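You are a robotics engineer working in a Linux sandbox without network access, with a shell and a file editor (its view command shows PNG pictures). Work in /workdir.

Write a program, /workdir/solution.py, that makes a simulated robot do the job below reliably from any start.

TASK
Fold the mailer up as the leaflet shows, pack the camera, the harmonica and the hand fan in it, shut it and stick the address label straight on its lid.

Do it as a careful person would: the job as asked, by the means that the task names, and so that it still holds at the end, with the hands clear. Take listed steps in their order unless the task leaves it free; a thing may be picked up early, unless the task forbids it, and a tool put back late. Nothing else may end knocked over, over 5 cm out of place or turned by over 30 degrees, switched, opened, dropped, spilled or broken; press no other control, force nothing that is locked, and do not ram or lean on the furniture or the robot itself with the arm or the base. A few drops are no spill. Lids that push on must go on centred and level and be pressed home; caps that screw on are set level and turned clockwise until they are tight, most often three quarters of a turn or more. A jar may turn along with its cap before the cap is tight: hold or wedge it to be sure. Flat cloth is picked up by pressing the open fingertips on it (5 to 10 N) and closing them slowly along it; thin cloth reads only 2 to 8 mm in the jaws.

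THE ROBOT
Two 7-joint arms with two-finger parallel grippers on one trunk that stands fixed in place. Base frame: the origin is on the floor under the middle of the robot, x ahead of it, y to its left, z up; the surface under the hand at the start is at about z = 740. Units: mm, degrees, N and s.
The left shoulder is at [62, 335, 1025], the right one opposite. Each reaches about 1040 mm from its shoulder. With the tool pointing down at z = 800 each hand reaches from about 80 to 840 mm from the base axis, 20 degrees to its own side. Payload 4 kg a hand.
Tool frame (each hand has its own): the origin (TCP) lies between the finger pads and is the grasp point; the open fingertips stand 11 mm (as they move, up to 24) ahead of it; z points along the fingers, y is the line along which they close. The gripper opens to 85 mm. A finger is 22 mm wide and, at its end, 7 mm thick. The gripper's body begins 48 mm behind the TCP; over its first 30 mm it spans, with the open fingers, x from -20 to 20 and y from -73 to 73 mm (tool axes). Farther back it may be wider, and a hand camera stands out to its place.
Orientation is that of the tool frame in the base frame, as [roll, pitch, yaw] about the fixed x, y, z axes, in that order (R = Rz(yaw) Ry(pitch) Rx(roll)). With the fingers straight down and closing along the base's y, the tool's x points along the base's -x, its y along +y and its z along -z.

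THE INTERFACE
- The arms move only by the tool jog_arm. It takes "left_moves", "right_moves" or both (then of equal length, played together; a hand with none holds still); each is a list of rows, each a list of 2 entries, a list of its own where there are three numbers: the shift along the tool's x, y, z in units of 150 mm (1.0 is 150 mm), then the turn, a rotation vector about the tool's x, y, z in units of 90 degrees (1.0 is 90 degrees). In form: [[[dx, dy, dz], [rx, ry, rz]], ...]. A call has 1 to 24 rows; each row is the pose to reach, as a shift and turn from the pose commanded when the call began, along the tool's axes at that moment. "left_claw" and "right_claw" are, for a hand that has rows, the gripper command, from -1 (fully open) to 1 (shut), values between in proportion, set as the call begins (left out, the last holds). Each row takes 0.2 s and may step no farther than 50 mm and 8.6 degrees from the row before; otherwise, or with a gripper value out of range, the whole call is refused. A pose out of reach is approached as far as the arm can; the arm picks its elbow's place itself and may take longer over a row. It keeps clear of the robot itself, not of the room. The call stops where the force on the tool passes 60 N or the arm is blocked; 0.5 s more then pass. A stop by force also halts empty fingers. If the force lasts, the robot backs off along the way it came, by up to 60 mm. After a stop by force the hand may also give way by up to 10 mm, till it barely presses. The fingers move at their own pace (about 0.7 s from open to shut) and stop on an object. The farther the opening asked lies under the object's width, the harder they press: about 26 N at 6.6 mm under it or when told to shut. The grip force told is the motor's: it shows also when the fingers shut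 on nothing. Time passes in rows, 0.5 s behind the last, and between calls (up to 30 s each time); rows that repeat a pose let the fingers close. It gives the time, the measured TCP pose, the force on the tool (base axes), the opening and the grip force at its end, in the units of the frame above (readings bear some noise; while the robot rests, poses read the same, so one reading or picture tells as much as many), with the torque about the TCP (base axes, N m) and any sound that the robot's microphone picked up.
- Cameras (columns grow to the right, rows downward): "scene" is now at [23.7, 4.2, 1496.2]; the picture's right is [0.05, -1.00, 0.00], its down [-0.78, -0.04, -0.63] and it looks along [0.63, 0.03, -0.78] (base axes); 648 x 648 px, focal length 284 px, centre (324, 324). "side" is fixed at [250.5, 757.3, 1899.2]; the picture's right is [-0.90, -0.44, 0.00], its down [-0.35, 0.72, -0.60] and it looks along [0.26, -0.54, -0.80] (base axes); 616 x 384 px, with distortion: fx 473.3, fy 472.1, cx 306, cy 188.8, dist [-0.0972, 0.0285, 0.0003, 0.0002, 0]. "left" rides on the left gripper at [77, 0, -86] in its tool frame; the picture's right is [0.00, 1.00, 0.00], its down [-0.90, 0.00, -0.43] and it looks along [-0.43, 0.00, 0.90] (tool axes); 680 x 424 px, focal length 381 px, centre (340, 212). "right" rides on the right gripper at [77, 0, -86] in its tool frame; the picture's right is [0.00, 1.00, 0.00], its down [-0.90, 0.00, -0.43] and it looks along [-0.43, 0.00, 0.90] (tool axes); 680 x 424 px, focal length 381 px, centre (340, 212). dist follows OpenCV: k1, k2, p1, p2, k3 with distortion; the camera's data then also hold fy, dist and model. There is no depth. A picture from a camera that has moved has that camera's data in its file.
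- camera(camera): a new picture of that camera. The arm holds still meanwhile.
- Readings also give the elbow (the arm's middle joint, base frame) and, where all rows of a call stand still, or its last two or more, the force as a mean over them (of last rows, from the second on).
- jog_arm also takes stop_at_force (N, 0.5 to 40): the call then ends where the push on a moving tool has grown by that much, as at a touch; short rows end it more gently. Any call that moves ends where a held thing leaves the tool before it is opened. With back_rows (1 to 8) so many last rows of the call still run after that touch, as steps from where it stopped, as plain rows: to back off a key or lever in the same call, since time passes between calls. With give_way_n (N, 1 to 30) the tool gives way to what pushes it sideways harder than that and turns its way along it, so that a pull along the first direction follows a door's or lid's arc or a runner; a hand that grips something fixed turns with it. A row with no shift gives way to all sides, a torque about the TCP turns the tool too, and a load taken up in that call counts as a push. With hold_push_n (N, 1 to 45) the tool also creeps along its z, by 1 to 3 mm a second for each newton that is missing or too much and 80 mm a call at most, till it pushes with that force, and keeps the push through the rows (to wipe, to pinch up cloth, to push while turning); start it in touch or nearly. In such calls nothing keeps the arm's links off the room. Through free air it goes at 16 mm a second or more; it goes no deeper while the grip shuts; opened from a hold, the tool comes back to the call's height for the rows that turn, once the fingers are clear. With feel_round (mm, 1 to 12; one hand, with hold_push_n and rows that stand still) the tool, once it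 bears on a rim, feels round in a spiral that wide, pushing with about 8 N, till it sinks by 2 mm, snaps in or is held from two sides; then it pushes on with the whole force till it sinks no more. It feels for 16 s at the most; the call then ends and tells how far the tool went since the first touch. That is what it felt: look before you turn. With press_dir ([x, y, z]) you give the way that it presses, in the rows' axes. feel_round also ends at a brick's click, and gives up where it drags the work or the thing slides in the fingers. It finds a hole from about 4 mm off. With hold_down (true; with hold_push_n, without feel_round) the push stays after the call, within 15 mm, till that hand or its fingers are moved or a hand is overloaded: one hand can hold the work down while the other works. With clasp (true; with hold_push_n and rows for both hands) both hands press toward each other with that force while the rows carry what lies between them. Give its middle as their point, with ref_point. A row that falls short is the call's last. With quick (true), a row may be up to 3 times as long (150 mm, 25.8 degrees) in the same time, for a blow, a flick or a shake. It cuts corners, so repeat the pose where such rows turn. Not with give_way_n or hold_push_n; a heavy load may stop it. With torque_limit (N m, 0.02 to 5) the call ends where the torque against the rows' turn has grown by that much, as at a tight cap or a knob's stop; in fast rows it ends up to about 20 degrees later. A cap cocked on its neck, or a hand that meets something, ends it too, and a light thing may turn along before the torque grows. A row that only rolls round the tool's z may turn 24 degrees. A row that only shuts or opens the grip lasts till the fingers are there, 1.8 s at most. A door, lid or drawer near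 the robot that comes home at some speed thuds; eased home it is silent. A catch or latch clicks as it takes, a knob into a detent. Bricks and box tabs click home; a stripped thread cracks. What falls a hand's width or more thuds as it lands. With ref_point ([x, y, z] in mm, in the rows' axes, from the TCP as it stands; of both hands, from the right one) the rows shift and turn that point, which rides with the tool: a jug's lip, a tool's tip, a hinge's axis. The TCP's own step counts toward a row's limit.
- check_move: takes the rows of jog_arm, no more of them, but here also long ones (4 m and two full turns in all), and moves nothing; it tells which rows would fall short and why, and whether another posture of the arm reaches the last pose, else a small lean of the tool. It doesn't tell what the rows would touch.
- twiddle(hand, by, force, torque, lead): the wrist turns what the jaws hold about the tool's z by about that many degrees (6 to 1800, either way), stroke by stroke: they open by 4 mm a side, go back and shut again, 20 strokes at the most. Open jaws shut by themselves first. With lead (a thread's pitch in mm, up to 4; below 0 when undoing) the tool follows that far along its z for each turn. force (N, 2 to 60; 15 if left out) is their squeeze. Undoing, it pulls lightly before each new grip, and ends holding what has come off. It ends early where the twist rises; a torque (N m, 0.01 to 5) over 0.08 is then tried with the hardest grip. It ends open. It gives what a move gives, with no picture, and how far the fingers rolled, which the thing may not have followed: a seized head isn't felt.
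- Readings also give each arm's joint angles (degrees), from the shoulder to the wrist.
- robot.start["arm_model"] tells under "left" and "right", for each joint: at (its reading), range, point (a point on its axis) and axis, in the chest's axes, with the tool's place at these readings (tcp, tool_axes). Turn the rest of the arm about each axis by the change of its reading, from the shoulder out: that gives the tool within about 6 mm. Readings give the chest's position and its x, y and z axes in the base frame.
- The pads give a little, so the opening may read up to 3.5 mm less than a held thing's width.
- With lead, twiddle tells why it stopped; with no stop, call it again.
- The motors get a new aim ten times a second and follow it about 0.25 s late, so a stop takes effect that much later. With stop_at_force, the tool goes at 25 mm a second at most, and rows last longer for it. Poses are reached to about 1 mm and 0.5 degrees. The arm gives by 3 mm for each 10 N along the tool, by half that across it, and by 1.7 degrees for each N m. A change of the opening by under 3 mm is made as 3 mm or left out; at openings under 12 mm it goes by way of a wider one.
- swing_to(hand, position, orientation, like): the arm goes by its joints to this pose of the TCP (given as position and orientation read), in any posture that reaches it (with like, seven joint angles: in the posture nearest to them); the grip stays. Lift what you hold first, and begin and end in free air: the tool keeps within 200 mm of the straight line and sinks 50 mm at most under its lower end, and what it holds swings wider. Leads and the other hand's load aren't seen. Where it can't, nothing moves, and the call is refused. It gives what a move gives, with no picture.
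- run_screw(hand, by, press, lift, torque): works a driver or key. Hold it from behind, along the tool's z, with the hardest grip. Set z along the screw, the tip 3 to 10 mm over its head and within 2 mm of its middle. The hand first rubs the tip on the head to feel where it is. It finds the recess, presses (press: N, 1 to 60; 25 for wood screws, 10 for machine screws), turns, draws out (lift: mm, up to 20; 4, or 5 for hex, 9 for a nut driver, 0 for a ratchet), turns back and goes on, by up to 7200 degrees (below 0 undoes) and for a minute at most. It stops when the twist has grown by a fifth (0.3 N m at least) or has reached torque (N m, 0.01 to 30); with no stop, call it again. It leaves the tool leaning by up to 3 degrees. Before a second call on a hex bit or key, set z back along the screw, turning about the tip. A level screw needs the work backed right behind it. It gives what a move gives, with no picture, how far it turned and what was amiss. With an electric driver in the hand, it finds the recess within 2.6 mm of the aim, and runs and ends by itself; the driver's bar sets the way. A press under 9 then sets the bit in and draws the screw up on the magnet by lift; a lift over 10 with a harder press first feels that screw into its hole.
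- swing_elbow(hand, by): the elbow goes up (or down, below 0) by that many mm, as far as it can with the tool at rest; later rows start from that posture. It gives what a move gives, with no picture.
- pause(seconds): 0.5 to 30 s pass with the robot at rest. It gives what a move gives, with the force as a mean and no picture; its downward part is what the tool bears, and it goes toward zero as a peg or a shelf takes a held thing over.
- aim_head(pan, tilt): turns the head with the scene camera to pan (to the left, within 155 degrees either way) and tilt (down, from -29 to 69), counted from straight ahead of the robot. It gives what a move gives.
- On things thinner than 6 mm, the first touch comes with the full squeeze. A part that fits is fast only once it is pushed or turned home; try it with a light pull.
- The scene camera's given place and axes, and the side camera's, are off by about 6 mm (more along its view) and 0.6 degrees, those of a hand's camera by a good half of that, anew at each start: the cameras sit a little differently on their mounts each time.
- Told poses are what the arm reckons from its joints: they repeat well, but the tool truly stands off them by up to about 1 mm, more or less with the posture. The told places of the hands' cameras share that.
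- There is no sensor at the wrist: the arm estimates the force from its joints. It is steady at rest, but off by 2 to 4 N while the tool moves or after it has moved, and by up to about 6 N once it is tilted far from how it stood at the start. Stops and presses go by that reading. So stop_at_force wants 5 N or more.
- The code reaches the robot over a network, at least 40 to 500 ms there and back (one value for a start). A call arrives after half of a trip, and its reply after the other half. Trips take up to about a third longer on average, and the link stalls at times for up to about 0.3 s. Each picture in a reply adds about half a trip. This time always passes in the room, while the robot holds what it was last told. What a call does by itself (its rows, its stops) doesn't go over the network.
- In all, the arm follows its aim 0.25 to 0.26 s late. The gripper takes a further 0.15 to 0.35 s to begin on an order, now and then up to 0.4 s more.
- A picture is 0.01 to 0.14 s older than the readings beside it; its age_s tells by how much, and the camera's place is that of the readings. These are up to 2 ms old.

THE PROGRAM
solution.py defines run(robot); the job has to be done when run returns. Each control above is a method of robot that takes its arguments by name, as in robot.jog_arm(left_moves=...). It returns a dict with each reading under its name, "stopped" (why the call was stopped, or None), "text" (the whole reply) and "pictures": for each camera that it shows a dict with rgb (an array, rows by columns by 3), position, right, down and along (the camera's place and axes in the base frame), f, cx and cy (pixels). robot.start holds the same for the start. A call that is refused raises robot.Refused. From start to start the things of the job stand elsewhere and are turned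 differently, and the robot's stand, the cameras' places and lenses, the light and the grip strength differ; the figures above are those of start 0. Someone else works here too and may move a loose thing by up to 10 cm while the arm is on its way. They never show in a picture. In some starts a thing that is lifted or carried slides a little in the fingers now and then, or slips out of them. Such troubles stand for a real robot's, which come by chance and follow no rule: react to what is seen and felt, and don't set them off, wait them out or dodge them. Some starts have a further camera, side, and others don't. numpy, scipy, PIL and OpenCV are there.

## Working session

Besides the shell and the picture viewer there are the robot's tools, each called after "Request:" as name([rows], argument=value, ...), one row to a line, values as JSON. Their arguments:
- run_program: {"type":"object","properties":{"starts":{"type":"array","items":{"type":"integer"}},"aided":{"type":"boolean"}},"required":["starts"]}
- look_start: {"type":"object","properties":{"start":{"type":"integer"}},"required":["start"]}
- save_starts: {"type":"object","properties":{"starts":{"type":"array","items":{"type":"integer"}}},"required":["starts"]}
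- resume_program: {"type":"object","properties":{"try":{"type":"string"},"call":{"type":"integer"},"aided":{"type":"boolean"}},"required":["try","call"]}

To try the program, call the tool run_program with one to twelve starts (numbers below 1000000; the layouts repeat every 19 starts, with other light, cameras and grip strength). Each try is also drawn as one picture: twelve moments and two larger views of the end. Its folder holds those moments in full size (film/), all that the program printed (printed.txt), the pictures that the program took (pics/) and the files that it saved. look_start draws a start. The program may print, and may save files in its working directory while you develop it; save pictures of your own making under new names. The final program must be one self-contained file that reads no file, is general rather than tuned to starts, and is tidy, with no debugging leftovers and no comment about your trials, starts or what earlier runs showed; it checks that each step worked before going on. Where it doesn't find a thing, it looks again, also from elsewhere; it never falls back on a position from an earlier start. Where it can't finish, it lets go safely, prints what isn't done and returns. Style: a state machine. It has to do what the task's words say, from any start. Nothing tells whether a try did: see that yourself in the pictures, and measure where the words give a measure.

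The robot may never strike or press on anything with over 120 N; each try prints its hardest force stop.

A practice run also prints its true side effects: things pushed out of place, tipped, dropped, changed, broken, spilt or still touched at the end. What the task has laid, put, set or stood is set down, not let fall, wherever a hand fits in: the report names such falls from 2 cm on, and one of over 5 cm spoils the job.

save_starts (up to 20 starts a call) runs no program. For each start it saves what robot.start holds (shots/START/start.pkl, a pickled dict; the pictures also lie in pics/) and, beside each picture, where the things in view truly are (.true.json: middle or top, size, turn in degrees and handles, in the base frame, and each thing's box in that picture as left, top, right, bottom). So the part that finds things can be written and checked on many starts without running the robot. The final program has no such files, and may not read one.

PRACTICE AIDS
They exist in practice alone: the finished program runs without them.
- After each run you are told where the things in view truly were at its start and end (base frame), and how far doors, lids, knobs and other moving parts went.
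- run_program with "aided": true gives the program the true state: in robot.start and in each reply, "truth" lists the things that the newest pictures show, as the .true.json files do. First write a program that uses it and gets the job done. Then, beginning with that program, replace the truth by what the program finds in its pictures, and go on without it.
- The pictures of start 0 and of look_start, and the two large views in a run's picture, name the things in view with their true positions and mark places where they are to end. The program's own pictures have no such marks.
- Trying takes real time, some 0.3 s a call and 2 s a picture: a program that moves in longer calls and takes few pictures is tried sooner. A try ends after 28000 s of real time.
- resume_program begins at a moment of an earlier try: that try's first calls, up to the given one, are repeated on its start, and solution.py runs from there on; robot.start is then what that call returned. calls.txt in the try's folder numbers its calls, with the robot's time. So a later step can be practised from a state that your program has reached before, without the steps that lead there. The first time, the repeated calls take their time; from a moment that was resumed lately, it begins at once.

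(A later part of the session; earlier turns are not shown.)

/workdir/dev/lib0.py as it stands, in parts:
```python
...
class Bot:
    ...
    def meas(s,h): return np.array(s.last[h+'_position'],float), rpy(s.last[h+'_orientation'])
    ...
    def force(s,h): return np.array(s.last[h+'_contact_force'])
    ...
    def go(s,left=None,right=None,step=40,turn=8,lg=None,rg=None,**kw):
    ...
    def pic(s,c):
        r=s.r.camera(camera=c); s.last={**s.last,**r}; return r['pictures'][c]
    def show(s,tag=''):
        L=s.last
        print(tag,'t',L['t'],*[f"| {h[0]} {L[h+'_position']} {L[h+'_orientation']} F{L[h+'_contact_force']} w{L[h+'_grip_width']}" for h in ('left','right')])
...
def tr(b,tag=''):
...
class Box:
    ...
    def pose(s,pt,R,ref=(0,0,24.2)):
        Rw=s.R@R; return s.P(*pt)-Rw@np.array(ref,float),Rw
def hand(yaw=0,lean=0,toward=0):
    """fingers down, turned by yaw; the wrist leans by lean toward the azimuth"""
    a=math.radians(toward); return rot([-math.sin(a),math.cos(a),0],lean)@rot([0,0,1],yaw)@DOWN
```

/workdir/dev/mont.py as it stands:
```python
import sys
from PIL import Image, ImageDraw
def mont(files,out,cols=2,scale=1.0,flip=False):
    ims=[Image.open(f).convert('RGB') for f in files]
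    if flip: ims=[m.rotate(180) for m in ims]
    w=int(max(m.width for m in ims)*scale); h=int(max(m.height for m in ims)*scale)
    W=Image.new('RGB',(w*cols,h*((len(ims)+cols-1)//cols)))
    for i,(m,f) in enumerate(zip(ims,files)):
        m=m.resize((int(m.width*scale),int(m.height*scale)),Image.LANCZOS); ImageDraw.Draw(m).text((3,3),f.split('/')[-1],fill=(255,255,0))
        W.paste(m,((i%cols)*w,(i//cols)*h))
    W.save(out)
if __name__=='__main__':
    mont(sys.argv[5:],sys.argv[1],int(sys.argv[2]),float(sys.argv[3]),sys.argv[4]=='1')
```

Request:
run_program(starts=[0], aided=true)

```text
start 0: the program ran to its end; ended at 46 s after 26 calls; force stops 0; side effects: return box is still touched; picture: runs/003_start0/film.png
truly, at the start (base frame, mm): mailer middle [420.0, -34.0, 741.0], turned -83.0 degrees; camera middle [588.0, -354.0, 750.0], turned -36.0 degrees; mailer inside top [424.0, -34.0, 743.0], turned -83.0 degrees; harmonica middle [422.0, -371.0, 749.0], turned 90.0 degrees; hand fan middle [750.0, -205.0, 748.0], turned -110.0 degrees; address label middle [480.0, 370.0, 815.0], turned -102.0 degrees; mailer right inner wall middle [447.0, -246.0, 741.0], turned to 0.0 degrees (shut 90.0, open 0.0); mailer left outer wall middle [403.0, 103.0, 741.0], turned to 0.0 degrees (shut 90.0, open 0.0); mailer left back ear middle [500.0, 106.0, 741.0], turned to 0.0 degrees (shut 90.0, open 0.0); mailer left wall top middle [398.0, 140.0, 741.0], turned to 0.0 degrees (shut 90.0, open 0.0); mailer right wall top middle [443.0, -209.0, 741.0], turned to 0.0 degrees (shut 90.0, open 0.0); mailer left inner wall middle [393.0, 177.0, 741.0], turned to 0.0 degrees (shut 90.0, open 0.0); mailer back wall middle [518.0, -22.0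, 741.0], turned to -0.0 degrees (shut 90.0, open 0.0); mailer left front ear middle [307.0, 81.0, 741.0], turned to -0.0 degrees (shut 90.0, open 0.0); mailer right back ear middle [533.0, -150.0, 741.0], turned to 0.0 degrees (shut 90.0, open 0.0); mailer left lid wing middle [600.0, 108.0, 741.0], turned to 0.0 degrees (shut 90.0, open 0.0)
truly, at the end (base frame, mm): mailer middle [420.0, -34.0, 741.0], turned -83.0 degrees; camera middle [588.0, -354.0, 750.0], turned -36.0 degrees; mailer inside top [424.0, -34.0, 743.0], turned -83.0 degrees; harmonica middle [422.0, -371.0, 749.0], turned 90.0 degrees; hand fan middle [750.0, -205.0, 748.0], turned -110.0 degrees; address label middle [480.0, 370.0, 815.0], turned -102.0 degrees; mailer left outer wall middle [403.0, 103.0, 741.0], turned to 0.0 degrees (shut 90.0, open 0.0); mailer back wall middle [518.0, -22.0, 741.0], turned to 0.0 degrees (shut 90.0, open 0.0); mailer front wall middle [323.0, -47.0, 741.0], turned to -0.0 degrees (shut 90.0, open 0.0); mailer left back ear middle [500.0, 106.0, 741.0], turned to 0.0 degrees (shut 90.0, open 0.0); mailer left front ear middle [307.0, 81.0, 741.0], turned to 0.0 degrees (shut 90.0, open 0.0); mailer left wall top middle [398.0, 140.0, 741.0], turned to -0.0 degrees (shut 90.0, open 0.0); mailer left inner wall middle [393.0, 177.0, 741.0], turned to -0.0 degrees (shut 90.0, open 0.0); mailer right outer wall middle [438.0, -171.0, 741.0], turned to 0.0 degrees (shut 90.0, open 0.0); mailer right inner wall middle [447.0, -246.0, 741.0], turned to -0.0 degrees (shut 90.0, open 0.0); mailer right back ear middle [533.0, -150.0, 741.0], turned to 0.0 degrees (shut 90.0, open 0.0)
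truly, parts that move: mailer right inner wall turns from 90 (shut) to 0 (open) degrees: 0 at the start, 0 to 0 on the way, -0 at the end; mailer left outer wall turns from 90 (shut) to 0 (open) degrees: 0 at the start, 0 to 0 on the way, 0 at the end; mailer left back ear turns from 90 (shut) to 0 (open) degrees: 0 at the start, 0 to 0 on the way, 0 at the end; mailer left wall top turns from 90 (shut) to 0 (open) degrees: 0 at the start, 0 to 0 on the way, -0 at the end; mailer right wall top turns from 90 (shut) to 0 (open) degrees: 0 at the start, 0 to 0 on the way, -0 at the end; mailer left inner wall turns from 90 (shut) to 0 (open) degrees: 0 at the start, 0 to 0 on the way, -0 at the end; mailer back wall turns from 90 (shut) to 0 (open) degrees: -0 at the start, -0 to -0 on the way, 0 at the end; mailer left front ear turns from 90 (shut) to 0 (open) degrees: -0 at the start, -0 to -0 on the way, 0 at the end
Rin=-0 Rout=0 Rtop=-0 bwall=0 fwall=0 FL [-2. -0.  2.] FR [-0. -2.  0.]
 t 16.5 | l [415.1, 8.1, 765.7] [-149.9, 0.1, -172.6] F[-1.6, -0.2, 2.1] w0.0 | r [451.9, -287.4, 764.7] [-180.0, 0.1, -172.6] F[-0.1, -1.6, 0.1] w0.0
-246 t18 Lbear=0 Lfear=0 Lout=0 Ltop=-0 M[420.0, -34.0, 741.0] y-83.0 t0 Rfear=0 Rin=-0 Rout=0 Rtop=-0 bwall=0 fwall=-0 FL [-2. -0.  2.] FR [-1. -1. -0.]
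 t 17.6 | l [415.1, 8.1, 765.7] [-149.9, 0.1, -172.6] F[-1.5, -0.4, 2.0] w0.0 | r [451.9, -286.3, 764.4] [-180.0, 0.1, -172.6] F[-0.7, -1.3, -0.3] w0.0
-245 t18 Lbear=0 Lfear=0 Lout=0 Ltop=-0 M[420.0, -34.0, 741.0] y-83.0 t0 Rfear=0 Rin=-0 Rout=0 Rtop=-0 bwall=0 fwall=-0 FL [-2. -0.  2.] FR [-1. -1.  0.]
 t 18.5 | l [415.1, 8.1, 765.7] [-149.9, 0.1, -172.6] F[-1.6, -0.3, 2.0] w0.0 | r [451.8, -285.3, 764.6] [-180.0, 0.1, -172.6] F[-0.7, -0.7, 0.1] w0.0
2 t20 Lbear=0 Lfear=0 Lout=0 Ltop=-0 M[420.0, -34.0, 741.0] y-83.0 t0 Rfear=0 Rin=-0 Rout=0 Rtop=-0 bwall=0 fwall=-0 FL [-2. -0.  2.] FR [ 0.  1. -1.]
5 t21 Lbear=0 Lfear=0 Lout=0 Ltop=-0 M[420.0, -34.0, 741.0] y-83.0 t0 Rfear=0 Rin=-0 Rout=0 Rtop=-0 bwall=0 fwall=-0 FL [-2. -0.  2.] FR [-1. -0. -2.]
10 t22 Lbear=0 Lfear=0 Lout=0 Ltop=-0 M[420.0, -34.0, 741.0] y-83.0 t0 Rfear=0 Rin=-0 Rout=0 Rtop=-0 bwall=0 fwall=-0 FL [-2. -0.  2.] FR [ 0. -0. -2.]
20 t25 Lbear=0 Lfear=0 Lout=0 Ltop=-0 M[420.0, -34.0, 741.0] y-83.0 t0 Rfear=0 Rin=-0 Rout=0 Rtop=-0 bwall=0 fwall=-0 FL [-1. -1.  2.] FR [-1.  0. -2.]
30 t27 Lbear=0 Lfear=0 Lout=0 Ltop=-0 M[420.0, -34.0, 741.0] y-83.0 t0 Rfear=0 Rin=-0 Rout=0 Rtop=-0 bwall=0 fwall=-0 FL [-2. -0.  2.] FR [-0. -1. -2.]
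45 t30 Lbear=0 Lfear=0 Lin=-0 Lout=0 Ltop=-0 M[420.0, -34.0, 741.0] y-83.0 t0 Rin=-0 Rout=0 Rtop=-0 bwall=0 fwall=-0 FL [-2. -0.  2.] FR [ 1.  0. -1.]
60 t33 Lbear=0 Lfear=0 Lin=-0 Lout=0 Ltop=-0 M[420.0, -34.0, 741.0] y-83.0 t0 Rin=-0 Rout=0 Rtop=-0 bwall=0 fwall=-0 FL [-2. -0.  2.] FR [ 0. -0. -1.]
75 t36 Lbear=0 Lfear=0 Lin=-0 Lout=0 Ltop=-0 M[420.0, -34.0, 741.0] y-83.0 t0 Rin=-0 Rout=0 Rtop=-0 bwall=0 fwall=-0 FL [-2. -0.  2.] FR [ 1. -0. -1.]
90 t39 Lbear=0 Lfear=0 Lin=-0 Lout=0 Ltop=-0 M[420.0, -34.0, 741.0] y-83.0 t0 Rfear=0 Rout=0 Rtop=-0 bwall=0 fwall=-0 FL [-2. -0.  2.] FR [ 1.  0. -2.]
rel t40 Lbear=0 Lfear=0 Lin=-0 Lout=0 Ltop=-0 M[420.0, -34.0, 741.0] y-83.0 t0 Rbear=0 Rin=-0 Rout=0 bwall=0 fwall=-0 FL [-1.  0.  2.] FR [ 1.  1. -1.]
5s t46 Lbear=0 Lfear=0 Lin=-0 Lout=0 Ltop=-0 M[420.0, -34.0, 741.0] y-83.0 t0 Rbear=0 Rin=-0 Rout=0 bwall=0 fwall=-0 FL [-1.  0.  2.] FR [ 1.  2. -2.]
```

```bash
cd /workdir; head -36 runs/003_start0/printed.txt | cut -c1-220; ls runs/003_start0/pics
```

```text
STOP stopped in row 12 (left hand): the force on the tool changed by as much as was asked; the commanded pose now lies on the row's line, as far along as the tool got
touchL t 6.4 | l [415.3, 8.0, 765.7] [-150.0, -0.1, -172.7] F[-1.5, -0.3, 2.4] w0.0 | r [452.9, -294.0, 824.4] [-180.0, 0.1, -172.6] F[0.4, 0.6, -1.0] w0.0
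pressL t 7.5 | l [415.2, 8.1, 765.4] [-149.9, 0.1, -172.6] F[-0.6, 0.1, 4.9] w0.0 | r [452.9, -294.0, 824.4] [-180.0, 0.1, -172.6] F[0.4, 0.6, -1.0] w0.0
STOP stopped in row 11 (right hand): the force on the tool changed by as much as was asked; the commanded pose now lies on the row's line, as far along as the tool got
touchR t 11.8 | l [415.1, 8.1, 765.7] [-149.9, 0.1, -172.6] F[-1.1, -0.5, 2.2] w0.0 | r [453.5, -293.5, 763.7] [-180.0, 0.1, -172.6] F[0.0, 0.5, -0.6] w0.0
t: 11.8
left_position: [415.1, 8.1, 765.7]
left_orientation: [-149.9, 0.1, -172.6]
left_contact_force: [-1.1, -0.5, 2.2]
left_moment: [0.26, -0.11, 0.14]
left_grip_width: 0.0
left_gripper_force: 21.3
left_joint angles: [2.3, 49.2, -34.8, 120.0, -4.3, 0.0, 154.0]
left_elbow: [376.1, 324.0, 1301.7]
right_position: [453.5, -293.5, 763.7]
right_orientation: [-180.0, 0.1, -172.6]
right_contact_force: [0.0, 0.5, -0.6]
right_moment: [-0.11, -0.44, 0.16]
right_grip_width: 0.0
right_gripper_force: 21.3
right_joint angles: [39.8, 48.2, 52.1, 117.8, -57.4, 44.3, -123.6]
right_elbow: [308.0, -133.1, 1302.0]
right joints allow a turn about the tool's z of: [60.0, -360.0]
chest position: [-0.1, -0.2, 1025.0]
chest axes: [[1.0, 0.0, 0.0], [0.0, 1.0, 0.0], [0.0, 0.0, 1.0]]
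head pan, tilt: [3.1, 50.9]
stopped in row 11 (right hand): the force on the tool changed by as much as was asked; the commanded pose now lies on the row's line, as far along as the tool got
R t 12.7 | l [415.1, 8.1, 765.7] [-149.9, 0.1, -172.6] F[-1.4, -0.3, 2.1] w0.0 | r [453.3, -294.5, 764.9] [-180.0, 0.1, -172.6] F[-0.8, 0.5, -1.1] w0.0
 t13 Lbear=0 Lfear=0 Lout=0 Ltop=-0 M[420.0, -34.0, 741.0] y-83.0 t0 Rfear=0 Rin=-0 Rout=0 Rtop=-0 bwall=0 fwall=0 FL [-1. -0.  2.] FR [-1.  0. -1.]
-249 t14 Lbear=0 Lfear=0 Lout=0 Ltop=-0 M[420.0, -34.0, 741.0] y-83.0 t0 Rfear=0 Rin=-0 Rout=0 Rtop=-0 bwall=0 fwall=0 FL [-2. -0.  2.] FR [-0. -1. -1.]
 t 14.5 | l [415.1, 8.1, 765.7] [-149.9, 0.1, -172.6] F[-1.6, -0.2, 2.0] w0.0 | r [452.0, -289.6, 764.4] [-180.0, 0.1, -172.6] F[-0.4, -0.8, -0.7] w0.0
-248 t16 Lbear=0 Lfear=0 Lout=0 Ltop=-0 M[420.0, -34.0, 741.0] y-83.0 t0 Rfear=0 Rin=-0 Rout=0 Rtop=-0 bwall=0 fwall=0 FL [-2. -0.  2.] FR [-0. -1. -1.]
 t 15.6 | l [415.1, 8.1, 765.7] [-149.9, 0.1, -172.6] F[-1.6, -0.3, 2.0] w0.0 | r [452.0, -288.4, 764.6] [-180.0, 0.1, -172.6] F[-0.2, -1.2, -0.9] w0.0
-247 t16 Lbear=0 Lfear=0 Lout=0 Ltop=-0 M[420.0, -34.0, 741.0] y-83.0 t0 Rfear=0 Rin=-0 Rout=0 Rtop=-0 bwall=0 fwall=0 FL [-2. -0.  2.] FR [-0. -2.  0.]
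 t 16.5 | l [415.1, 8.1, 765.7] [-149.9, 0.1, -172.6] F[-1.6, -0.2, 2.1] w0.0 | r [451.9, -287.4, 764.7] [-180.0, 0.1, -172.6] F[-0.1, -1.6, 0.1] w0.0
-246 t18 Lbear=0 Lfear=0 Lout=0 Ltop=-0 M[420.0, -34.0, 741.0] y-83.0 t0 Rfear=0 Rin=-0 Rout=0 Rtop=-0 bwall=0 fwall=-0 FL [-2. -0.  2.] FR [-1. -1. -0.]
000_left.json
000_left.png
000_right.json
000_right.png
000_scene.json
000_scene.png
000_side.json
000_side.png
010_side.json
010_side.png
020_scene.json
020_scene.png
025_scene.json
025_scene.png
```

```bash
cd /workdir; cat > dev/e2.py <<'E'
def run(robot):
    b=Bot(robot); B=Box(420,-34,7.3)
    RL=hand(0,30,90)
    b.go(left=[B.pose((0,30,60),RL)],right=[B.pose((0,-262,60),hand())],lg=0,rg=0)
    b.go(left=[B.pose((0,30,12),RL)],right=[B.pose((0,-262,6),hand())])
    b.go(left=[B.pose((0,30,1),RL)],right=[B.pose((0,-262,0.3),hand())],step=1); b.show('pressL')
    ref=(0,8,24.2)
    for v in (-249,-246,-244,-243,-242,-241,-240):
        b.go(right=[B.pose((0,v,0.3),hand(),ref)],step=2); tr(b,v)
        print('   ',np.round(B.R.T@(b.meas('right')[0]-b.cmd['right'][0]),1),b.last['right_contact_force'],b.last['left_contact_force'])
        if b.force('right')[1]<-5: break
    b.pic('right')
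    for a in (2,5,10,20,30,45,60,75,90):
        r=-v-103.2; A=math.radians(a)
        b.go(right=[B.pose((0,-103.2-r*math.cos(A),0.3+r*math.sin(A)),hand(),ref)],step=4); tr(b,a)
        if a in (10,45): b.pic('scene')
    b.go(right=[B.pose((0,-250,160),hand(),ref)]); tr(b,'rel')
    b.last=robot.pause(seconds=5); tr(b,'5s')
E
cat dev/lib0.py dev/e2.py > solution.py
```

```text
(no output)
```

Request:
run_program(starts=[0], aided=true)

```text
start 0: the program ran to its end; ended at 41 s after 24 calls; force stops 0; side effects: return box is still touched; picture: runs/004_start0/film.png
truly, at the start (base frame, mm): mailer middle [420.0, -34.0, 741.0], turned -83.0 degrees; camera middle [588.0, -354.0, 750.0], turned -36.0 degrees; mailer inside top [424.0, -34.0, 743.0], turned -83.0 degrees; harmonica middle [422.0, -371.0, 749.0], turned 90.0 degrees; hand fan middle [750.0, -205.0, 748.0], turned -110.0 degrees; address label middle [480.0, 370.0, 815.0], turned -102.0 degrees; mailer right inner wall middle [447.0, -246.0, 741.0], turned to 0.0 degrees (shut 90.0, open 0.0); mailer left outer wall middle [403.0, 103.0, 741.0], turned to 0.0 degrees (shut 90.0, open 0.0); mailer left back ear middle [500.0, 106.0, 741.0], turned to 0.0 degrees (shut 90.0, open 0.0); mailer left wall top middle [398.0, 140.0, 741.0], turned to 0.0 degrees (shut 90.0, open 0.0); mailer right wall top middle [443.0, -209.0, 741.0], turned to 0.0 degrees (shut 90.0, open 0.0); mailer left inner wall middle [393.0, 177.0, 741.0], turned to 0.0 degrees (shut 90.0, open 0.0); mailer back wall middle [518.0, -22.0, 741.0], turned to -0.0 degrees (shut 90.0, open 0.0); mailer left front ear middle [307.0, 81.0, 741.0], turned to -0.0 degrees (shut 90.0, open 0.0);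 mailer right back ear middle [533.0, -150.0, 741.0], turned to 0.0 degrees (shut 90.0, open 0.0); mailer left lid wing middle [600.0, 108.0, 741.0], turned to 0.0 degrees (shut 90.0, open 0.0)
truly, at the end (base frame, mm): mailer middle [420.0, -34.0, 741.0], turned -83.0 degrees; camera middle [588.0, -354.0, 750.0], turned -36.0 degrees; mailer inside top [424.0, -34.0, 743.0], turned -83.0 degrees; harmonica middle [422.0, -371.0, 749.0], turned 90.0 degrees; hand fan middle [750.0, -205.0, 748.0], turned -110.0 degrees; address label middle [480.0, 370.0, 815.0], turned -102.0 degrees; mailer left outer wall middle [403.0, 103.0, 741.0], turned to 0.0 degrees (shut 90.0, open 0.0); mailer back wall middle [518.0, -22.0, 741.0], turned to 0.0 degrees (shut 90.0, open 0.0); mailer front wall middle [323.0, -47.0, 741.0], turned to 0.0 degrees (shut 90.0, open 0.0); mailer left back ear middle [500.0, 106.0, 741.0], turned to 0.0 degrees (shut 90.0, open 0.0); mailer left front ear middle [307.0, 81.0, 741.0], turned to 0.0 degrees (shut 90.0, open 0.0); mailer left wall top middle [398.0, 140.0, 741.0], turned to -0.0 degrees (shut 90.0, open 0.0); mailer left inner wall middle [393.0, 177.0, 741.0], turned to -0.0 degrees (shut 90.0, open 0.0); mailer right outer wall middle [438.0, -171.0, 741.0], turned to 0.0 degrees (shut 90.0, open 0.0); mailer right inner wall middle [447.0, -246.0, 742.0], turned to 0.0 degrees (shut 90.0, open 0.0); mailer right back ear middle [533.0, -150.0, 742.0], turned to 0.0 degrees (shut 90.0, open 0.0)
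truly, parts that move: mailer right inner wall turns from 90 (shut) to 0 (open) degrees: 0 at the start, 0 to 0 on the way, 0 at the end; mailer left outer wall turns from 90 (shut) to 0 (open) degrees: 0 at the start, 0 to 0 on the way, 0 at the end; mailer left back ear turns from 90 (shut) to 0 (open) degrees: 0 at the start, 0 to 0 on the way, 0 at the end; mailer left wall top turns from 90 (shut) to 0 (open) degrees: 0 at the start, 0 to 0 on the way, -0 at the end; mailer right wall top turns from 90 (shut) to 0 (open) degrees: 0 at the start, 0 to 0 on the way, -0 at the end; mailer left inner wall turns from 90 (shut) to 0 (open) degrees: 0 at the start, 0 to 0 on the way, -0 at the end; mailer back wall turns from 90 (shut) to 0 (open) degrees: -0 at the start, -0 to -0 on the way, 0 at the end; mailer left front ear turns from 90 (shut) to 0 (open) degrees: -0 at the start, -0 to -0 on the way, 0 at the end
[-0.8, 1.7, 7.5]
-243 t11 Lbear=0 Lfear=0 Lout=0 Ltop=-0 M[420.0, -34.0, 741.0] y-83.0 t0 Rfear=0 Rin=-0 Rout=0 Rtop=-0 bwall=0 fwall=0 FL [-1.  2.  7.] FR [ 0. -2.  1.]
    [ 0.1 -0.7  0.5] [0.3, -2.1, 1.3] [-0.7, 1.6, 7.4]
-242 t12 Lbear=0 Lfear=0 Lout=0 Ltop=-0 M[420.0, -34.0, 741.0] y-83.0 t0 Rfear=0 Rin=-0 Rout=0 Rtop=-0 bwall=0 fwall=0 FL [-1.  2.  7.] FR [ 0. -3.  2.]
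    [ 0.1 -1.5  0.9] [0.2, -2.7, 2.3] [-0.7, 1.6, 7.4]
-241 t13 Lbear=0 Lfear=0 Lout=0 Ltop=-0 M[420.0, -34.0, 741.0] y-83.0 t0 Rbear=0 Rin=-0 Rout=0 Rtop=-0 bwall=0 fwall=0 FL [-1.  1.  7.] FR [ 0. -2.  4.]
    [ 0.2 -1.4  1.4] [0.2, -2.4, 3.6] [-0.7, 1.4, 7.4]
-240 t14 Lbear=0 Lfear=0 Lout=0 Ltop=-0 M[420.0, -34.0, 741.0] y-83.0 t0 Rbear=0 Rin=-0 Rout=0 Rtop=-0 bwall=0 fwall=0 FL [-1.  2.  7.] FR [ 1. -3.  4.]
    [ 0.3 -1.7  1.7] [1.1, -2.8, 4.4] [-0.8, 1.6, 7.3]
2 t16 Lbear=0 Lfear=0 Lout=0 Ltop=-0 M[420.0, -34.0, 741.0] y-83.0 t0 Rfear=0 Rin=-0 Rout=0 Rtop=-0 bwall=0 fwall=0 FL [-1.  2.  7.] FR [-0.  0. -1.]
5 t17 Lbear=0 Lfear=0 Lout=0 Ltop=-0 M[420.0, -34.0, 741.0] y-83.0 t0 Rfear=0 Rin=-0 Rout=0 Rtop=-0 bwall=0 fwall=0 FL [-1.  2.  7.] FR [ 0.  1. -1.]
10 t18 Lbear=0 Lfear=0 Lout=0 Ltop=-0 M[420.0, -34.0, 741.0] y-83.0 t0 Rfear=0 Rin=-0 Rout=0 Rtop=-0 bwall=0 fwall=0 FL [-1.  1.  7.] FR [ 0.  1. -0.]
20 t21 Lbear=0 Lfear=0 Lout=0 Ltop=-0 M[420.0, -34.0, 741.0] y-83.0 t0 Rfear=0 Rin=-0 Rout=0 Rtop=-0 bwall=0 fwall=0 FL [-1.  2.  7.] FR [-1. -0. -1.]
30 t23 Lbear=0 Lfear=0 Lout=0 Ltop=-0 M[420.0, -34.0, 741.0] y-83.0 t0 Rfear=0 Rin=-0 Rout=0 Rtop=-0 bwall=0 fwall=0 FL [-1.  2.  7.] FR [-0. -0. -1.]
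45 t25 Lbear=0 Lfear=0 Lin=-0 Lout=0 Ltop=-0 M[420.0, -34.0, 741.0] y-83.0 t0 Rin=-0 Rout=0 Rtop=-0 bwall=0 fwall=0 FL [-1.  2.  7.] FR [-0.  1. -1.]
60 t28 Lbear=0 Lfear=0 Lin=-0 Lout=0 Ltop=-0 M[420.0, -34.0, 741.0] y-83.0 t0 Rin=0 Rout=0 Rtop=-0 bwall=0 fwall=0 FL [-1.  2.  7.] FR [ 1. -1. -1.]
75 t31 Lbear=0 Lfear=0 Lin=-0 Lout=0 Ltop=-0 M[420.0, -34.0, 741.0] y-83.0 t0 Rin=0 Rout=0 Rtop=-0 bwall=0 fwall=0 FL [-1.  2.  7.] FR [ 0.  0. -1.]
90 t34 Lbear=0 Lfear=0 Lin=-0 Lout=0 Ltop=-0 M[420.0, -34.0, 741.0] y-83.0 t0 Rfear=0 Rout=0 Rtop=-0 bwall=0 fwall=0 FL [-1.  1.  7.] FR [ 0. -0.  0.]
rel t35 Lbear=0 Lfear=0 Lin=-0 Lout=0 Ltop=-0 M[420.0, -34.0, 741.0] y-83.0 t0 Rbear=0 Rin=0 Rout=0 bwall=0 fwall=0 FL [-1.  2.  7.] FR [ 0.  1. -1.]
5s t41 Lbear=0 Lfear=0 Lin=-0 Lout=0 Ltop=-0 M[420.0, -34.0, 741.0] y-83.0 t0 Rbear=0 Rin=0 Rout=0 bwall=0 fwall=0 FL [-1.  2.  7.] FR [ 0.  0. -1.]
```

```bash
cd /workdir; head -8 runs/004_start0/printed.txt | cut -c1-220; ls runs/004_start0/pics/*right.png; python3 dev/mont.py v/a.png 1 2 1 $(ls runs/004_start0/pics/*right.png | tail -1)
```

```text
pressL t 6.8 | l [415.2, 7.8, 765.1] [-149.9, 0.1, -172.7] F[-0.9, 1.7, 7.3] w0.0 | r [453.1, -293.4, 764.7] [179.9, 0.2, -172.6] F[-0.1, 0.9, 0.2] w0.0
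-249 t8 Lbear=0 Lfear=0 Lout=0 Ltop=-0 M[420.0, -34.0, 741.0] y-83.0 t0 Rfear=0 Rin=-0 Rout=0 Rtop=-0 bwall=0 fwall=0 FL [-1.  2.  7.] FR [ 1. -1. -0.]
    [-0.   0.4  0.3] [0.8, -0.6, -0.5] [-0.8, 1.6, 7.4]
-246 t9 Lbear=0 Lfear=0 Lout=0 Ltop=-0 M[420.0, -34.0, 741.0] y-83.0 t0 Rfear=0 Rin=-0 Rout=0 Rtop=-0 bwall=0 fwall=0 FL [-1.  2.  7.] FR [ 1. -1. -1.]
    [-0.2  0.3  0.4] [0.7, -0.8, -1.0] [-0.7, 1.6, 7.4]
-244 t10 Lbear=0 Lfear=0 Lout=0 Ltop=-0 M[420.0, -34.0, 741.0] y-83.0 t0 Rfear=0 Rin=-0 Rout=0 Rtop=-0 bwall=0 fwall=0 FL [-1.  2.  8.] FR [ 0. -1. -1.]
    [-0.  -0.   0.6] [0.2, -0.9, -0.8] [-0.8, 1.7, 7.5]
-243 t11 Lbear=0 Lfear=0 Lout=0 Ltop=-0 M[420.0, -34.0, 741.0] y-83.0 t0 Rfear=0 Rin=-0 Rout=0 Rtop=-0 bwall=0 fwall=0 FL [-1.  2.  7.] FR [ 0. -2.  1.]
runs/004_start0/pics/000_right.png
runs/004_start0/pics/013_right.png
```

View /workdir/v/a.png

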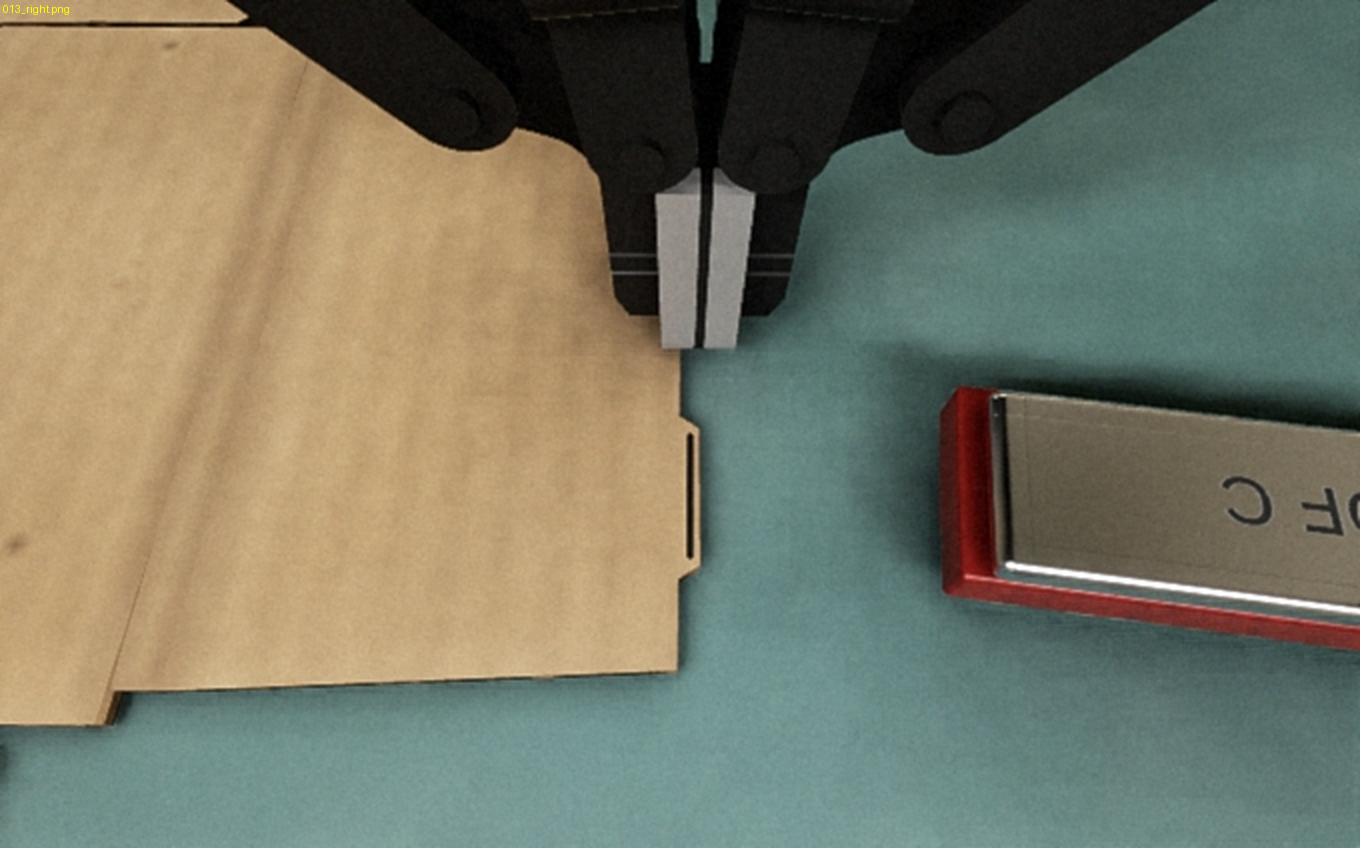

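```bash
cd /workdir; cat > dev/e2.py <<'E'
def run(robot):
    b=Bot(robot); B=Box(420,-34,7.3)
    RL=hand(0,30,90)
    R=hand(0,8,-90); ref=(0,-42.6,11)
    b.go(left=[B.pose((0,60,60),RL)],right=[B.pose((0,-255,60),R,ref)],lg=0,rg=85)
    b.go(left=[B.pose((0,60,12),RL)],right=[B.pose((0,-255,6),R,ref)])
    b.go(left=[B.pose((0,60,0),RL)],right=[B.pose((0,-255,0.3),R,ref)],step=1); b.show('pressL')
    for v in (-248,-246,-245,-244,-243):
        b.go(right=[B.pose((0,v,0.3),R,ref)],step=2)
        print(v,'   ',np.round(B.R.T@(b.meas('right')[0]-b.cmd['right'][0]),1),b.last['right_contact_force'],b.last['left_contact_force'])
    b.pic('right'); b.pic('side')
    for a in (1,2,5,10,20,30,45,60,75,90):
        r=-v-103.2-min(a,10)*0.4; A=math.radians(a)
        R=hand(0,8+min(a,45)*0.8,-90)
        b.go(right=[B.pose((0,-103.2-r*math.cos(A),0.3+r*math.sin(A)),R,ref)],step=4); tr(b,a)
        if a in (10,45): b.pic('scene')
    b.go(right=[B.pose((0,-200,180),R,ref)]); tr(b,'rel')
    b.last=robot.pause(seconds=5); tr(b,'5s')
E
cat dev/lib0.py dev/e2.py > solution.py
```

```text
(no output)
```

Request:
run_program(starts=[0], aided=true)

```text
start 0: the program ran to its end; ended at 41 s after 24 calls; force stops 0; side effects: return box is still touched; picture: runs/005_start0/film.png
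truly, at the start (base frame, mm): mailer middle [420.0, -34.0, 741.0], turned -83.0 degrees; camera middle [588.0, -354.0, 750.0], turned -36.0 degrees; mailer inside top [424.0, -34.0, 743.0], turned -83.0 degrees; harmonica middle [422.0, -371.0, 749.0], turned 90.0 degrees; hand fan middle [750.0, -205.0, 748.0], turned -110.0 degrees; address label middle [480.0, 370.0, 815.0], turned -102.0 degrees; mailer right inner wall middle [447.0, -246.0, 741.0], turned to 0.0 degrees (shut 90.0, open 0.0); mailer left outer wall middle [403.0, 103.0, 741.0], turned to 0.0 degrees (shut 90.0, open 0.0); mailer left back ear middle [500.0, 106.0, 741.0], turned to 0.0 degrees (shut 90.0, open 0.0); mailer left wall top middle [398.0, 140.0, 741.0], turned to 0.0 degrees (shut 90.0, open 0.0); mailer right wall top middle [443.0, -209.0, 741.0], turned to 0.0 degrees (shut 90.0, open 0.0); mailer left inner wall middle [393.0, 177.0, 741.0], turned to 0.0 degrees (shut 90.0, open 0.0); mailer back wall middle [518.0, -22.0, 741.0], turned to -0.0 degrees (shut 90.0, open 0.0); mailer left front ear middle [307.0, 81.0, 741.0], turned to -0.0 degrees (shut 90.0, open 0.0); mailer right back ear middle [533.0, -150.0, 741.0], turned to 0.0 degrees (shut 90.0, open 0.0); mailer left lid wing middle [600.0, 108.0, 741.0], turned to 0.0 degrees (shut 90.0, open 0.0)
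truly, at the end (base frame, mm): mailer middle [420.0, -33.0, 741.0], turned -83.0 degrees; camera middle [588.0, -354.0, 750.0], turned -36.0 degrees; mailer inside top [424.0, -32.0, 743.0], turned -83.0 degrees; harmonica middle [422.0, -371.0, 749.0], turned 90.0 degrees; hand fan middle [750.0, -205.0, 748.0], turned -110.0 degrees; address label middle [480.0, 370.0, 815.0], turned -102.0 degrees; mailer left outer wall middle [402.0, 104.0, 742.0], turned to 0.0 degrees (shut 90.0, open 0.0); mailer left wall top middle [398.0, 142.0, 742.0], turned to -0.0 degrees (shut 90.0, open 0.0); mailer left back ear middle [500.0, 108.0, 742.0], turned to 0.0 degrees (shut 90.0, open 0.0); mailer left front ear middle [307.0, 83.0, 742.0], turned to 0.0 degrees (shut 90.0, open 0.0); mailer back wall middle [518.0, -20.0, 741.0], turned to 0.0 degrees (shut 90.0, open 0.0); mailer front wall middle [323.0, -45.0, 742.0], turned to 0.0 degrees (shut 90.0, open 0.0); mailer left inner wall middle [393.0, 179.0, 742.0], turned to -0.0 degrees (shut 90.0, open 0.0); mailer left lid wing middle [600.0, 110.0, 742.0], turned to 0.0 degrees (shut 90.0, open 0.0); mailer lid middle [614.0, -7.0, 742.0], turned to -0.0 degrees (shut 90.0, open 0.0); mailer right outer wall middle [438.0, -169.0, 742.0], turned to 0.9 degrees (shut 90.0, open 0.0)
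truly, parts that move: mailer right inner wall turns from 90 (shut) to 0 (open) degrees: 0 at the start, -0.9 to 10.9 on the way, -0.9 at the end; mailer left outer wall turns from 90 (shut) to 0 (open) degrees: 0 at the start, 0 to 0.1 on the way, 0 at the end; mailer left back ear turns from 90 (shut) to 0 (open) degrees: 0 at the start, 0 to 0 on the way, 0 at the end; mailer left wall top turns from 90 (shut) to 0 (open) degrees: 0 at the start, 0 to 0 on the way, -0 at the end; mailer right wall top turns from 90 (shut) to 0 (open) degrees: 0 at the start, -0.9 to 11.4 on the way, -0.9 at the end; mailer left inner wall turns from 90 (shut) to 0 (open) degrees: 0 at the start, 0 to 0 on the way, -0 at the end; mailer back wall turns from 90 (shut) to 0 (open) degrees: -0 at the start, -0 to -0 on the way, 0 at the end; mailer left front ear turns from 90 (shut) to 0 (open) degrees: -0 at the start, -0 to -0 on the way, 0 at the end
pressL t 6.6 | l [411.3, 36.9, 764.9] [-150.1, 0.3, -172.8] F[-1.8, 1.2, 9.4] w0.0 | r [446.7, -246.1, 757.2] [172.1, 0.0, -172.7] F[0.7, 0.4, 0.1] w85.3
-248     [-0.1  0.1 -0. ] [0.5, -0.8, -0.8] [-1.7, 1.3, 9.6]
-246     [-0.3  0.   0.2] [1.2, -1.1, -1.0] [-1.7, 1.3, 9.4]
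-245     [-0.3 -0.8  0.3] [1.4, -3.1, -1.2] [-1.7, 1.3, 9.5]
-244     [-0.2 -1.6  0.4] [1.4, -5.2, -1.2] [-1.5, 1.2, 9.5]
-243     [-0.  -2.5  0.1] [1.5, -6.5, -1.1] [-1.7, 1.6, 9.4]
1 t14 Lbear=0 Lfear=0 Lout=0 Ltop=-0 M[420.0, -34.0, 741.0] y-83.0 t0 Rfear=0 Rin=1 Rout=0 Rtop=1 bwall=0 fwall=0 FL [-2.  2.  9.] FR [ 2. -6. -2.]
2 t15 Lbear=0 Lfear=0 Lout=0 Ltop=-0 M[420.0, -33.0, 741.0] y-83.0 t0 Rfear=0 Rin=1 Rout=1 Rtop=1 bwall=0 fwall=0 FL [-1.  2. 10.] FR [ 2. -6. -1.]
5 t16 Lbear=0 Lfear=0 Lout=0 Ltop=-0 M[420.0, -33.0, 741.0] y-83.0 t0 Rfear=0 Rin=4 Rout=1 Rtop=4 bwall=0 fwall=0 FL [-1.  3. 11.] FR [ 1. -6. -1.]
10 t18 Lbear=0 Lfear=0 Lout=0 Ltop=-0 M[420.0, -32.0, 741.0] y-83.0 t0 Rfear=0 Rin=8 Rout=2 Rtop=8 bwall=0 fwall=0 FL [-1.  3. 10.] FR [ 1. -6. -2.]
20 t21 Lbear=0 Lfear=0 Lout=0 Ltop=-0 M[420.0, -32.0, 741.0] y-83.0 t0 Rfear=0 Rin=11 Rout=8 Rtop=11 bwall=0 fwall=0 FL [-1.  3. 10.] FR [ 0. -3. -1.]
30 t23 Lbear=0 Lfear=0 Lin=-0 Lout=0 Ltop=-0 M[420.0, -32.0, 741.0] y-83.0 t0 Rin=-1 Rout=1 Rtop=-1 bwall=0 fwall=0 FL [-1.  3. 10.] FR [ 0. -1. -1.]
45 t26 Lbear=0 Lfear=0 Lin=-0 Lout=0 Ltop=-0 M[420.0, -32.0, 741.0] y-83.0 t0 Rin=-1 Rout=1 Rtop=-1 bwall=0 fwall=0 FL [-1.  3. 10.] FR [ 1. -0. -2.]
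60 t29 Lbear=0 Lfear=0 Lin=-0 Lout=0 Ltop=-0 M[420.0, -32.0, 741.0] y-83.0 t0 Rin=-1 Rout=1 Rtop=-1 bwall=0 fwall=0 FL [-1.  3. 10.] FR [ 2. -2. -3.]
75 t31 Lbear=0 Lfear=0 Lin=-0 Lout=0 Ltop=-0 M[420.0, -32.0, 741.0] y-83.0 t0 Rin=-1 Rout=1 Rtop=-1 bwall=0 fwall=0 FL [-1.  3. 10.] FR [ 2. -1. -2.]
90 t34 Lbear=0 Lfear=0 Lin=-0 Lout=0 Ltop=-0 Lwing=0 M[420.0, -32.0, 741.0] y-83.0 t0 Rout=1 Rtop=-1 bwall=0 fwall=0 FL [-1.  3. 10.] FR [ 2. -1. -1.]
rel t35 Lbear=0 Lfear=0 Lin=-0 Lout=0 Ltop=-0 Lwing=0 M[420.0, -32.0, 741.0] y-83.0 t0 Rout=1 bwall=0 fwall=0 lid=-0 FL [-1.  3. 10.] FR [ 2. -1. -2.]
5s t41 Lbear=0 Lfear=0 Lin=-0 Lout=0 Ltop=-0 Lwing=0 M[420.0, -33.0, 741.0] y-83.0 t0 Rout=1 bwall=0 fwall=0 lid=-0 FL [-1.  2. 10.] FR [ 2. -1. -2.]
```

```bash
cd /workdir; cat > dev/e2.py <<'E'
def run(robot):
    b=Bot(robot); B=Box(420,-34,7.3)
    RL=hand(0,40,70)
    R=hand(0,40,215); ref=(0,0,24.2)
    b.go(left=[B.pose((20,60,60),RL)],right=[B.pose((-160,-30,100),R)],lg=0,rg=0)
    b.go(left=[B.pose((20,60,12),RL)],right=[B.pose((-160,-30,-15),R)])
    b.go(left=[B.pose((20,60,0),RL)],step=1); b.show('pressL')
    b.pic('side')
    def W(a,off=12,r=52):
        A=math.radians(a); return B.pose((-64-r*math.cos(A)-off*math.sin(A),-30,1.5+r*math.sin(A)-off*math.cos(A)),R)
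    last=-5
    for a in (30,60,90,110,130,150):
        b.go(right=[W(x) for x in range(last,a+1,5)],step=6); tr(b,f'at {a}')
        last=max(-5,a-70)
        b.go(right=[W(x) for x in range(a,last-1,-5)],step=6); tr(b,'rel')
        if a in (90,130):
            b.last=robot.pause(seconds=10); tr(b,'10s'); b.pic('side')
    b.last=robot.pause(seconds=30); tr(b,'30s')
E
cat dev/lib0.py dev/e2.py > solution.py
```

```text
(no output)
```

Request:
run_program(starts=[0], aided=true)

```text
start 0: the program ran to its end; ended at 113 s after 21 calls; force stops 0; side effects: none; picture: runs/006_start0/film.png
truly, at the start (base frame, mm): mailer middle [420.0, -34.0, 741.0], turned -83.0 degrees; camera middle [588.0, -354.0, 750.0], turned -36.0 degrees; mailer inside top [424.0, -34.0, 743.0], turned -83.0 degrees; harmonica middle [422.0, -371.0, 749.0], turned 90.0 degrees; hand fan middle [750.0, -205.0, 748.0], turned -110.0 degrees; address label middle [480.0, 370.0, 815.0], turned -102.0 degrees; mailer right inner wall middle [447.0, -246.0, 741.0], turned to 0.0 degrees (shut 90.0, open 0.0); mailer left outer wall middle [403.0, 103.0, 741.0], turned to 0.0 degrees (shut 90.0, open 0.0); mailer left back ear middle [500.0, 106.0, 741.0], turned to 0.0 degrees (shut 90.0, open 0.0); mailer left wall top middle [398.0, 140.0, 741.0], turned to 0.0 degrees (shut 90.0, open 0.0); mailer right wall top middle [443.0, -209.0, 741.0], turned to 0.0 degrees (shut 90.0, open 0.0); mailer left inner wall middle [393.0, 177.0, 741.0], turned to 0.0 degrees (shut 90.0, open 0.0); mailer back wall middle [518.0, -22.0, 741.0], turned to -0.0 degrees (shut 90.0, open 0.0); mailer left front ear middle [307.0, 81.0, 741.0], turned to -0.0 degrees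 (shut 90.0, open 0.0); mailer right back ear middle [533.0, -150.0, 741.0], turned to 0.0 degrees (shut 90.0, open 0.0); mailer left lid wing middle [600.0, 108.0, 741.0], turned to 0.0 degrees (shut 90.0, open 0.0)
truly, at the end (base frame, mm): mailer middle [420.0, -34.0, 741.0], turned -83.0 degrees; camera middle [588.0, -354.0, 750.0], turned -36.0 degrees; mailer inside top [424.0, -34.0, 743.0], turned -83.0 degrees; harmonica middle [422.0, -371.0, 749.0], turned 90.0 degrees; hand fan middle [750.0, -205.0, 748.0], turned -110.0 degrees; address label middle [480.0, 370.0, 815.0], turned -102.0 degrees; mailer left outer wall middle [403.0, 103.0, 741.0], turned to 0.0 degrees (shut 90.0, open 0.0); mailer left back ear middle [500.0, 106.0, 741.0], turned to 0.0 degrees (shut 90.0, open 0.0); mailer back wall middle [518.0, -22.0, 741.0], turned to -0.0 degrees (shut 90.0, open 0.0); mailer left wall top middle [398.0, 140.0, 741.0], turned to 0.0 degrees (shut 90.0, open 0.0); mailer left front ear middle [307.0, 81.0, 741.0], turned to -0.0 degrees (shut 90.0, open 0.0); mailer left inner wall middle [393.0, 177.0, 741.0], turned to 0.0 degrees (shut 90.0, open 0.0); mailer front wall middle [323.0, -47.0, 741.0], turned to 0.0 degrees (shut 90.0, open 0.0); mailer left lid wing middle [600.0, 108.0, 741.0], turned to 0.0 degrees (shut 90.0, open 0.0); mailer lid middle [614.0, -9.0, 741.0], turned to -0.0 degrees (shut 90.0, open 0.0); mailer right outer wall middle [438.0, -171.0, 741.0], turned to 0.0 degrees (shut 90.0, open 0.0)
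truly, parts that move: mailer right inner wall turns from 90 (shut) to 0 (open) degrees: 0 at the start, 0 to 0 on the way, 0 at the end; mailer left outer wall turns from 90 (shut) to 0 (open) degrees: 0 at the start, 0 to 0 on the way, 0 at the end; mailer left back ear turns from 90 (shut) to 0 (open) degrees: 0 at the start, 0 to 0 on the way, 0 at the end; mailer left wall top turns from 90 (shut) to 0 (open) degrees: 0 at the start, 0 to 0 on the way, 0 at the end; mailer right wall top turns from 90 (shut) to 0 (open) degrees: 0 at the start, 0 to 0 on the way, 0 at the end; mailer left inner wall turns from 90 (shut) to 0 (open) degrees: 0 at the start, 0 to 0 on the way, 0 at the end; mailer back wall turns from 90 (shut) to 0 (open) degrees: -0 at the start, -0 to -0 on the way, -0 at the end; mailer left front ear turns from 90 (shut) to 0 (open) degrees: -0 at the start, -0 to -0 on the way, -0 at the end
ntation: [-141.9, -12.7, -176.9]
left_contact_force: [0.3, 1.2, 0.5]
left_moment: [0.11, 0.13, 0.11]
left_grip_width: 0.0
left_gripper_force: 21.1
left_joint angles: [-19.2, 61.5, -50.6, 108.9, 7.6, 22.9, 154.0]
left_elbow: [404.1, 458.2, 1230.0]
right_position: [483.6, -179.3, 922.4]
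right_orientation: [163.5, 20.9, -178.3]
right_contact_force:
at 130 t59 Lbear=0 Lfear=-0 Lin=0 Lout=0 Ltop=0 Lwing=0 M[420.0, -34.0, 741.0] y-83.0 t0 Rout=0 Rtop=0 bwall=-0 fwall=0 FL [0. 1. 0.] FR [ 0.  0. -1.]
SHORT right 194.4 t: 62.6
left_position: [435.9, 42.6, 782.7]
left_orientation: [-141.9, -12.8, -176.9]
left_contact_force: [0.3, 1.1, 0.5]
left_moment: [0.12, 0.13, 0.11]
left_grip_width: 0.0
left_gripper_force: 20.9
left_joint angles: [-19.2, 61.5, -50.6, 108.9, 7.6, 22.9, 154.0]
left_elbow: [404.1, 458.2, 1230.0]
right_position: [421.8, -185.3, 926.4]
right_orientation: [163.5, 20.9, -178.4]
right_contact_force:
rel t63 Lbear=0 Lfear=-0 Lin=0 Lout=0 Ltop=0 Lwing=0 M[420.0, -34.0, 741.0] y-83.0 t0 Rout=0 Rtop=0 bwall=-0 fwall=0 FL [0. 1. 0.] FR [ 1. -0. -1.]
10s t73 Lbear=0 Lfear=-0 Lin=0 Lout=0 Ltop=0 Lwing=0 M[420.0, -34.0, 741.0] y-83.0 t0 Rout=0 Rtop=0 bwall=-0 fwall=0 FL [0. 1. 0.] FR [ 1.  0. -1.]
SHORT right 186.8 t: 78.3
left_position: [435.9, 42.6, 782.7]
left_orientation: [-141.9, -12.7, -176.9]
left_contact_force: [0.4, 1.1, 0.5]
left_moment: [0.12, 0.13, 0.1]
left_grip_width: 0.0
left_gripper_force: 21.4
left_joint angles: [-19.2, 61.5, -50.6, 108.9, 7.6, 22.9, 154.0]
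left_elbow: [404.1, 458.2, 1230.0]
right_position: [495.3, -180.7, 908.7]
right_orientation: [163.5, 20.9, -178.3]
right_contact_force: 
at 150 t78 Lbear=0 Lfear=-0 Lin=0 Lout=0 Ltop=0 M[420.0, -34.0, 741.0] y-83.0 t0 Rbear=0 Rout=0 Rtop=0 bwall=-0 fwall=0 FL [0. 1. 0.] FR [ 1.  1. -1.]
SHORT right 192.7 t: 82.1
left_position: [435.9, 42.6, 782.7]
left_orientation: [-141.9, -12.8, -176.9]
left_contact_force: [0.4, 1.2, 0.5]
left_moment: [0.11, 0.13, 0.11]
left_grip_width: 0.0
left_gripper_force: 20.8
left_joint angles: [-19.2, 61.5, -50.6, 108.9, 7.6, 22.9, 154.0]
left_elbow: [404.1, 458.2, 1230.0]
right_position: [439.2, -182.9, 932.5]
right_orientation: [163.5, 20.9, -178.4]
right_contact_force:
rel t82 Lbear=0 Lfear=-0 Lin=0 Lout=0 Ltop=0 Lwing=0 M[420.0, -34.0, 741.0] y-83.0 t0 Rout=0 bwall=-0 fwall=0 lid=-0 FL [0. 1. 0.] FR [ 0.  1. -1.]
30s t113 Lbear=0 Lfear=-0 Lin=0 Lout=0 Ltop=0 Lwing=0 M[420.0, -34.0, 741.0] y-83.0 t0 Rout=0 bwall=-0 fwall=0 lid=-0 FL [0. 1. 0.] FR [ 0.  1. -1.]
```

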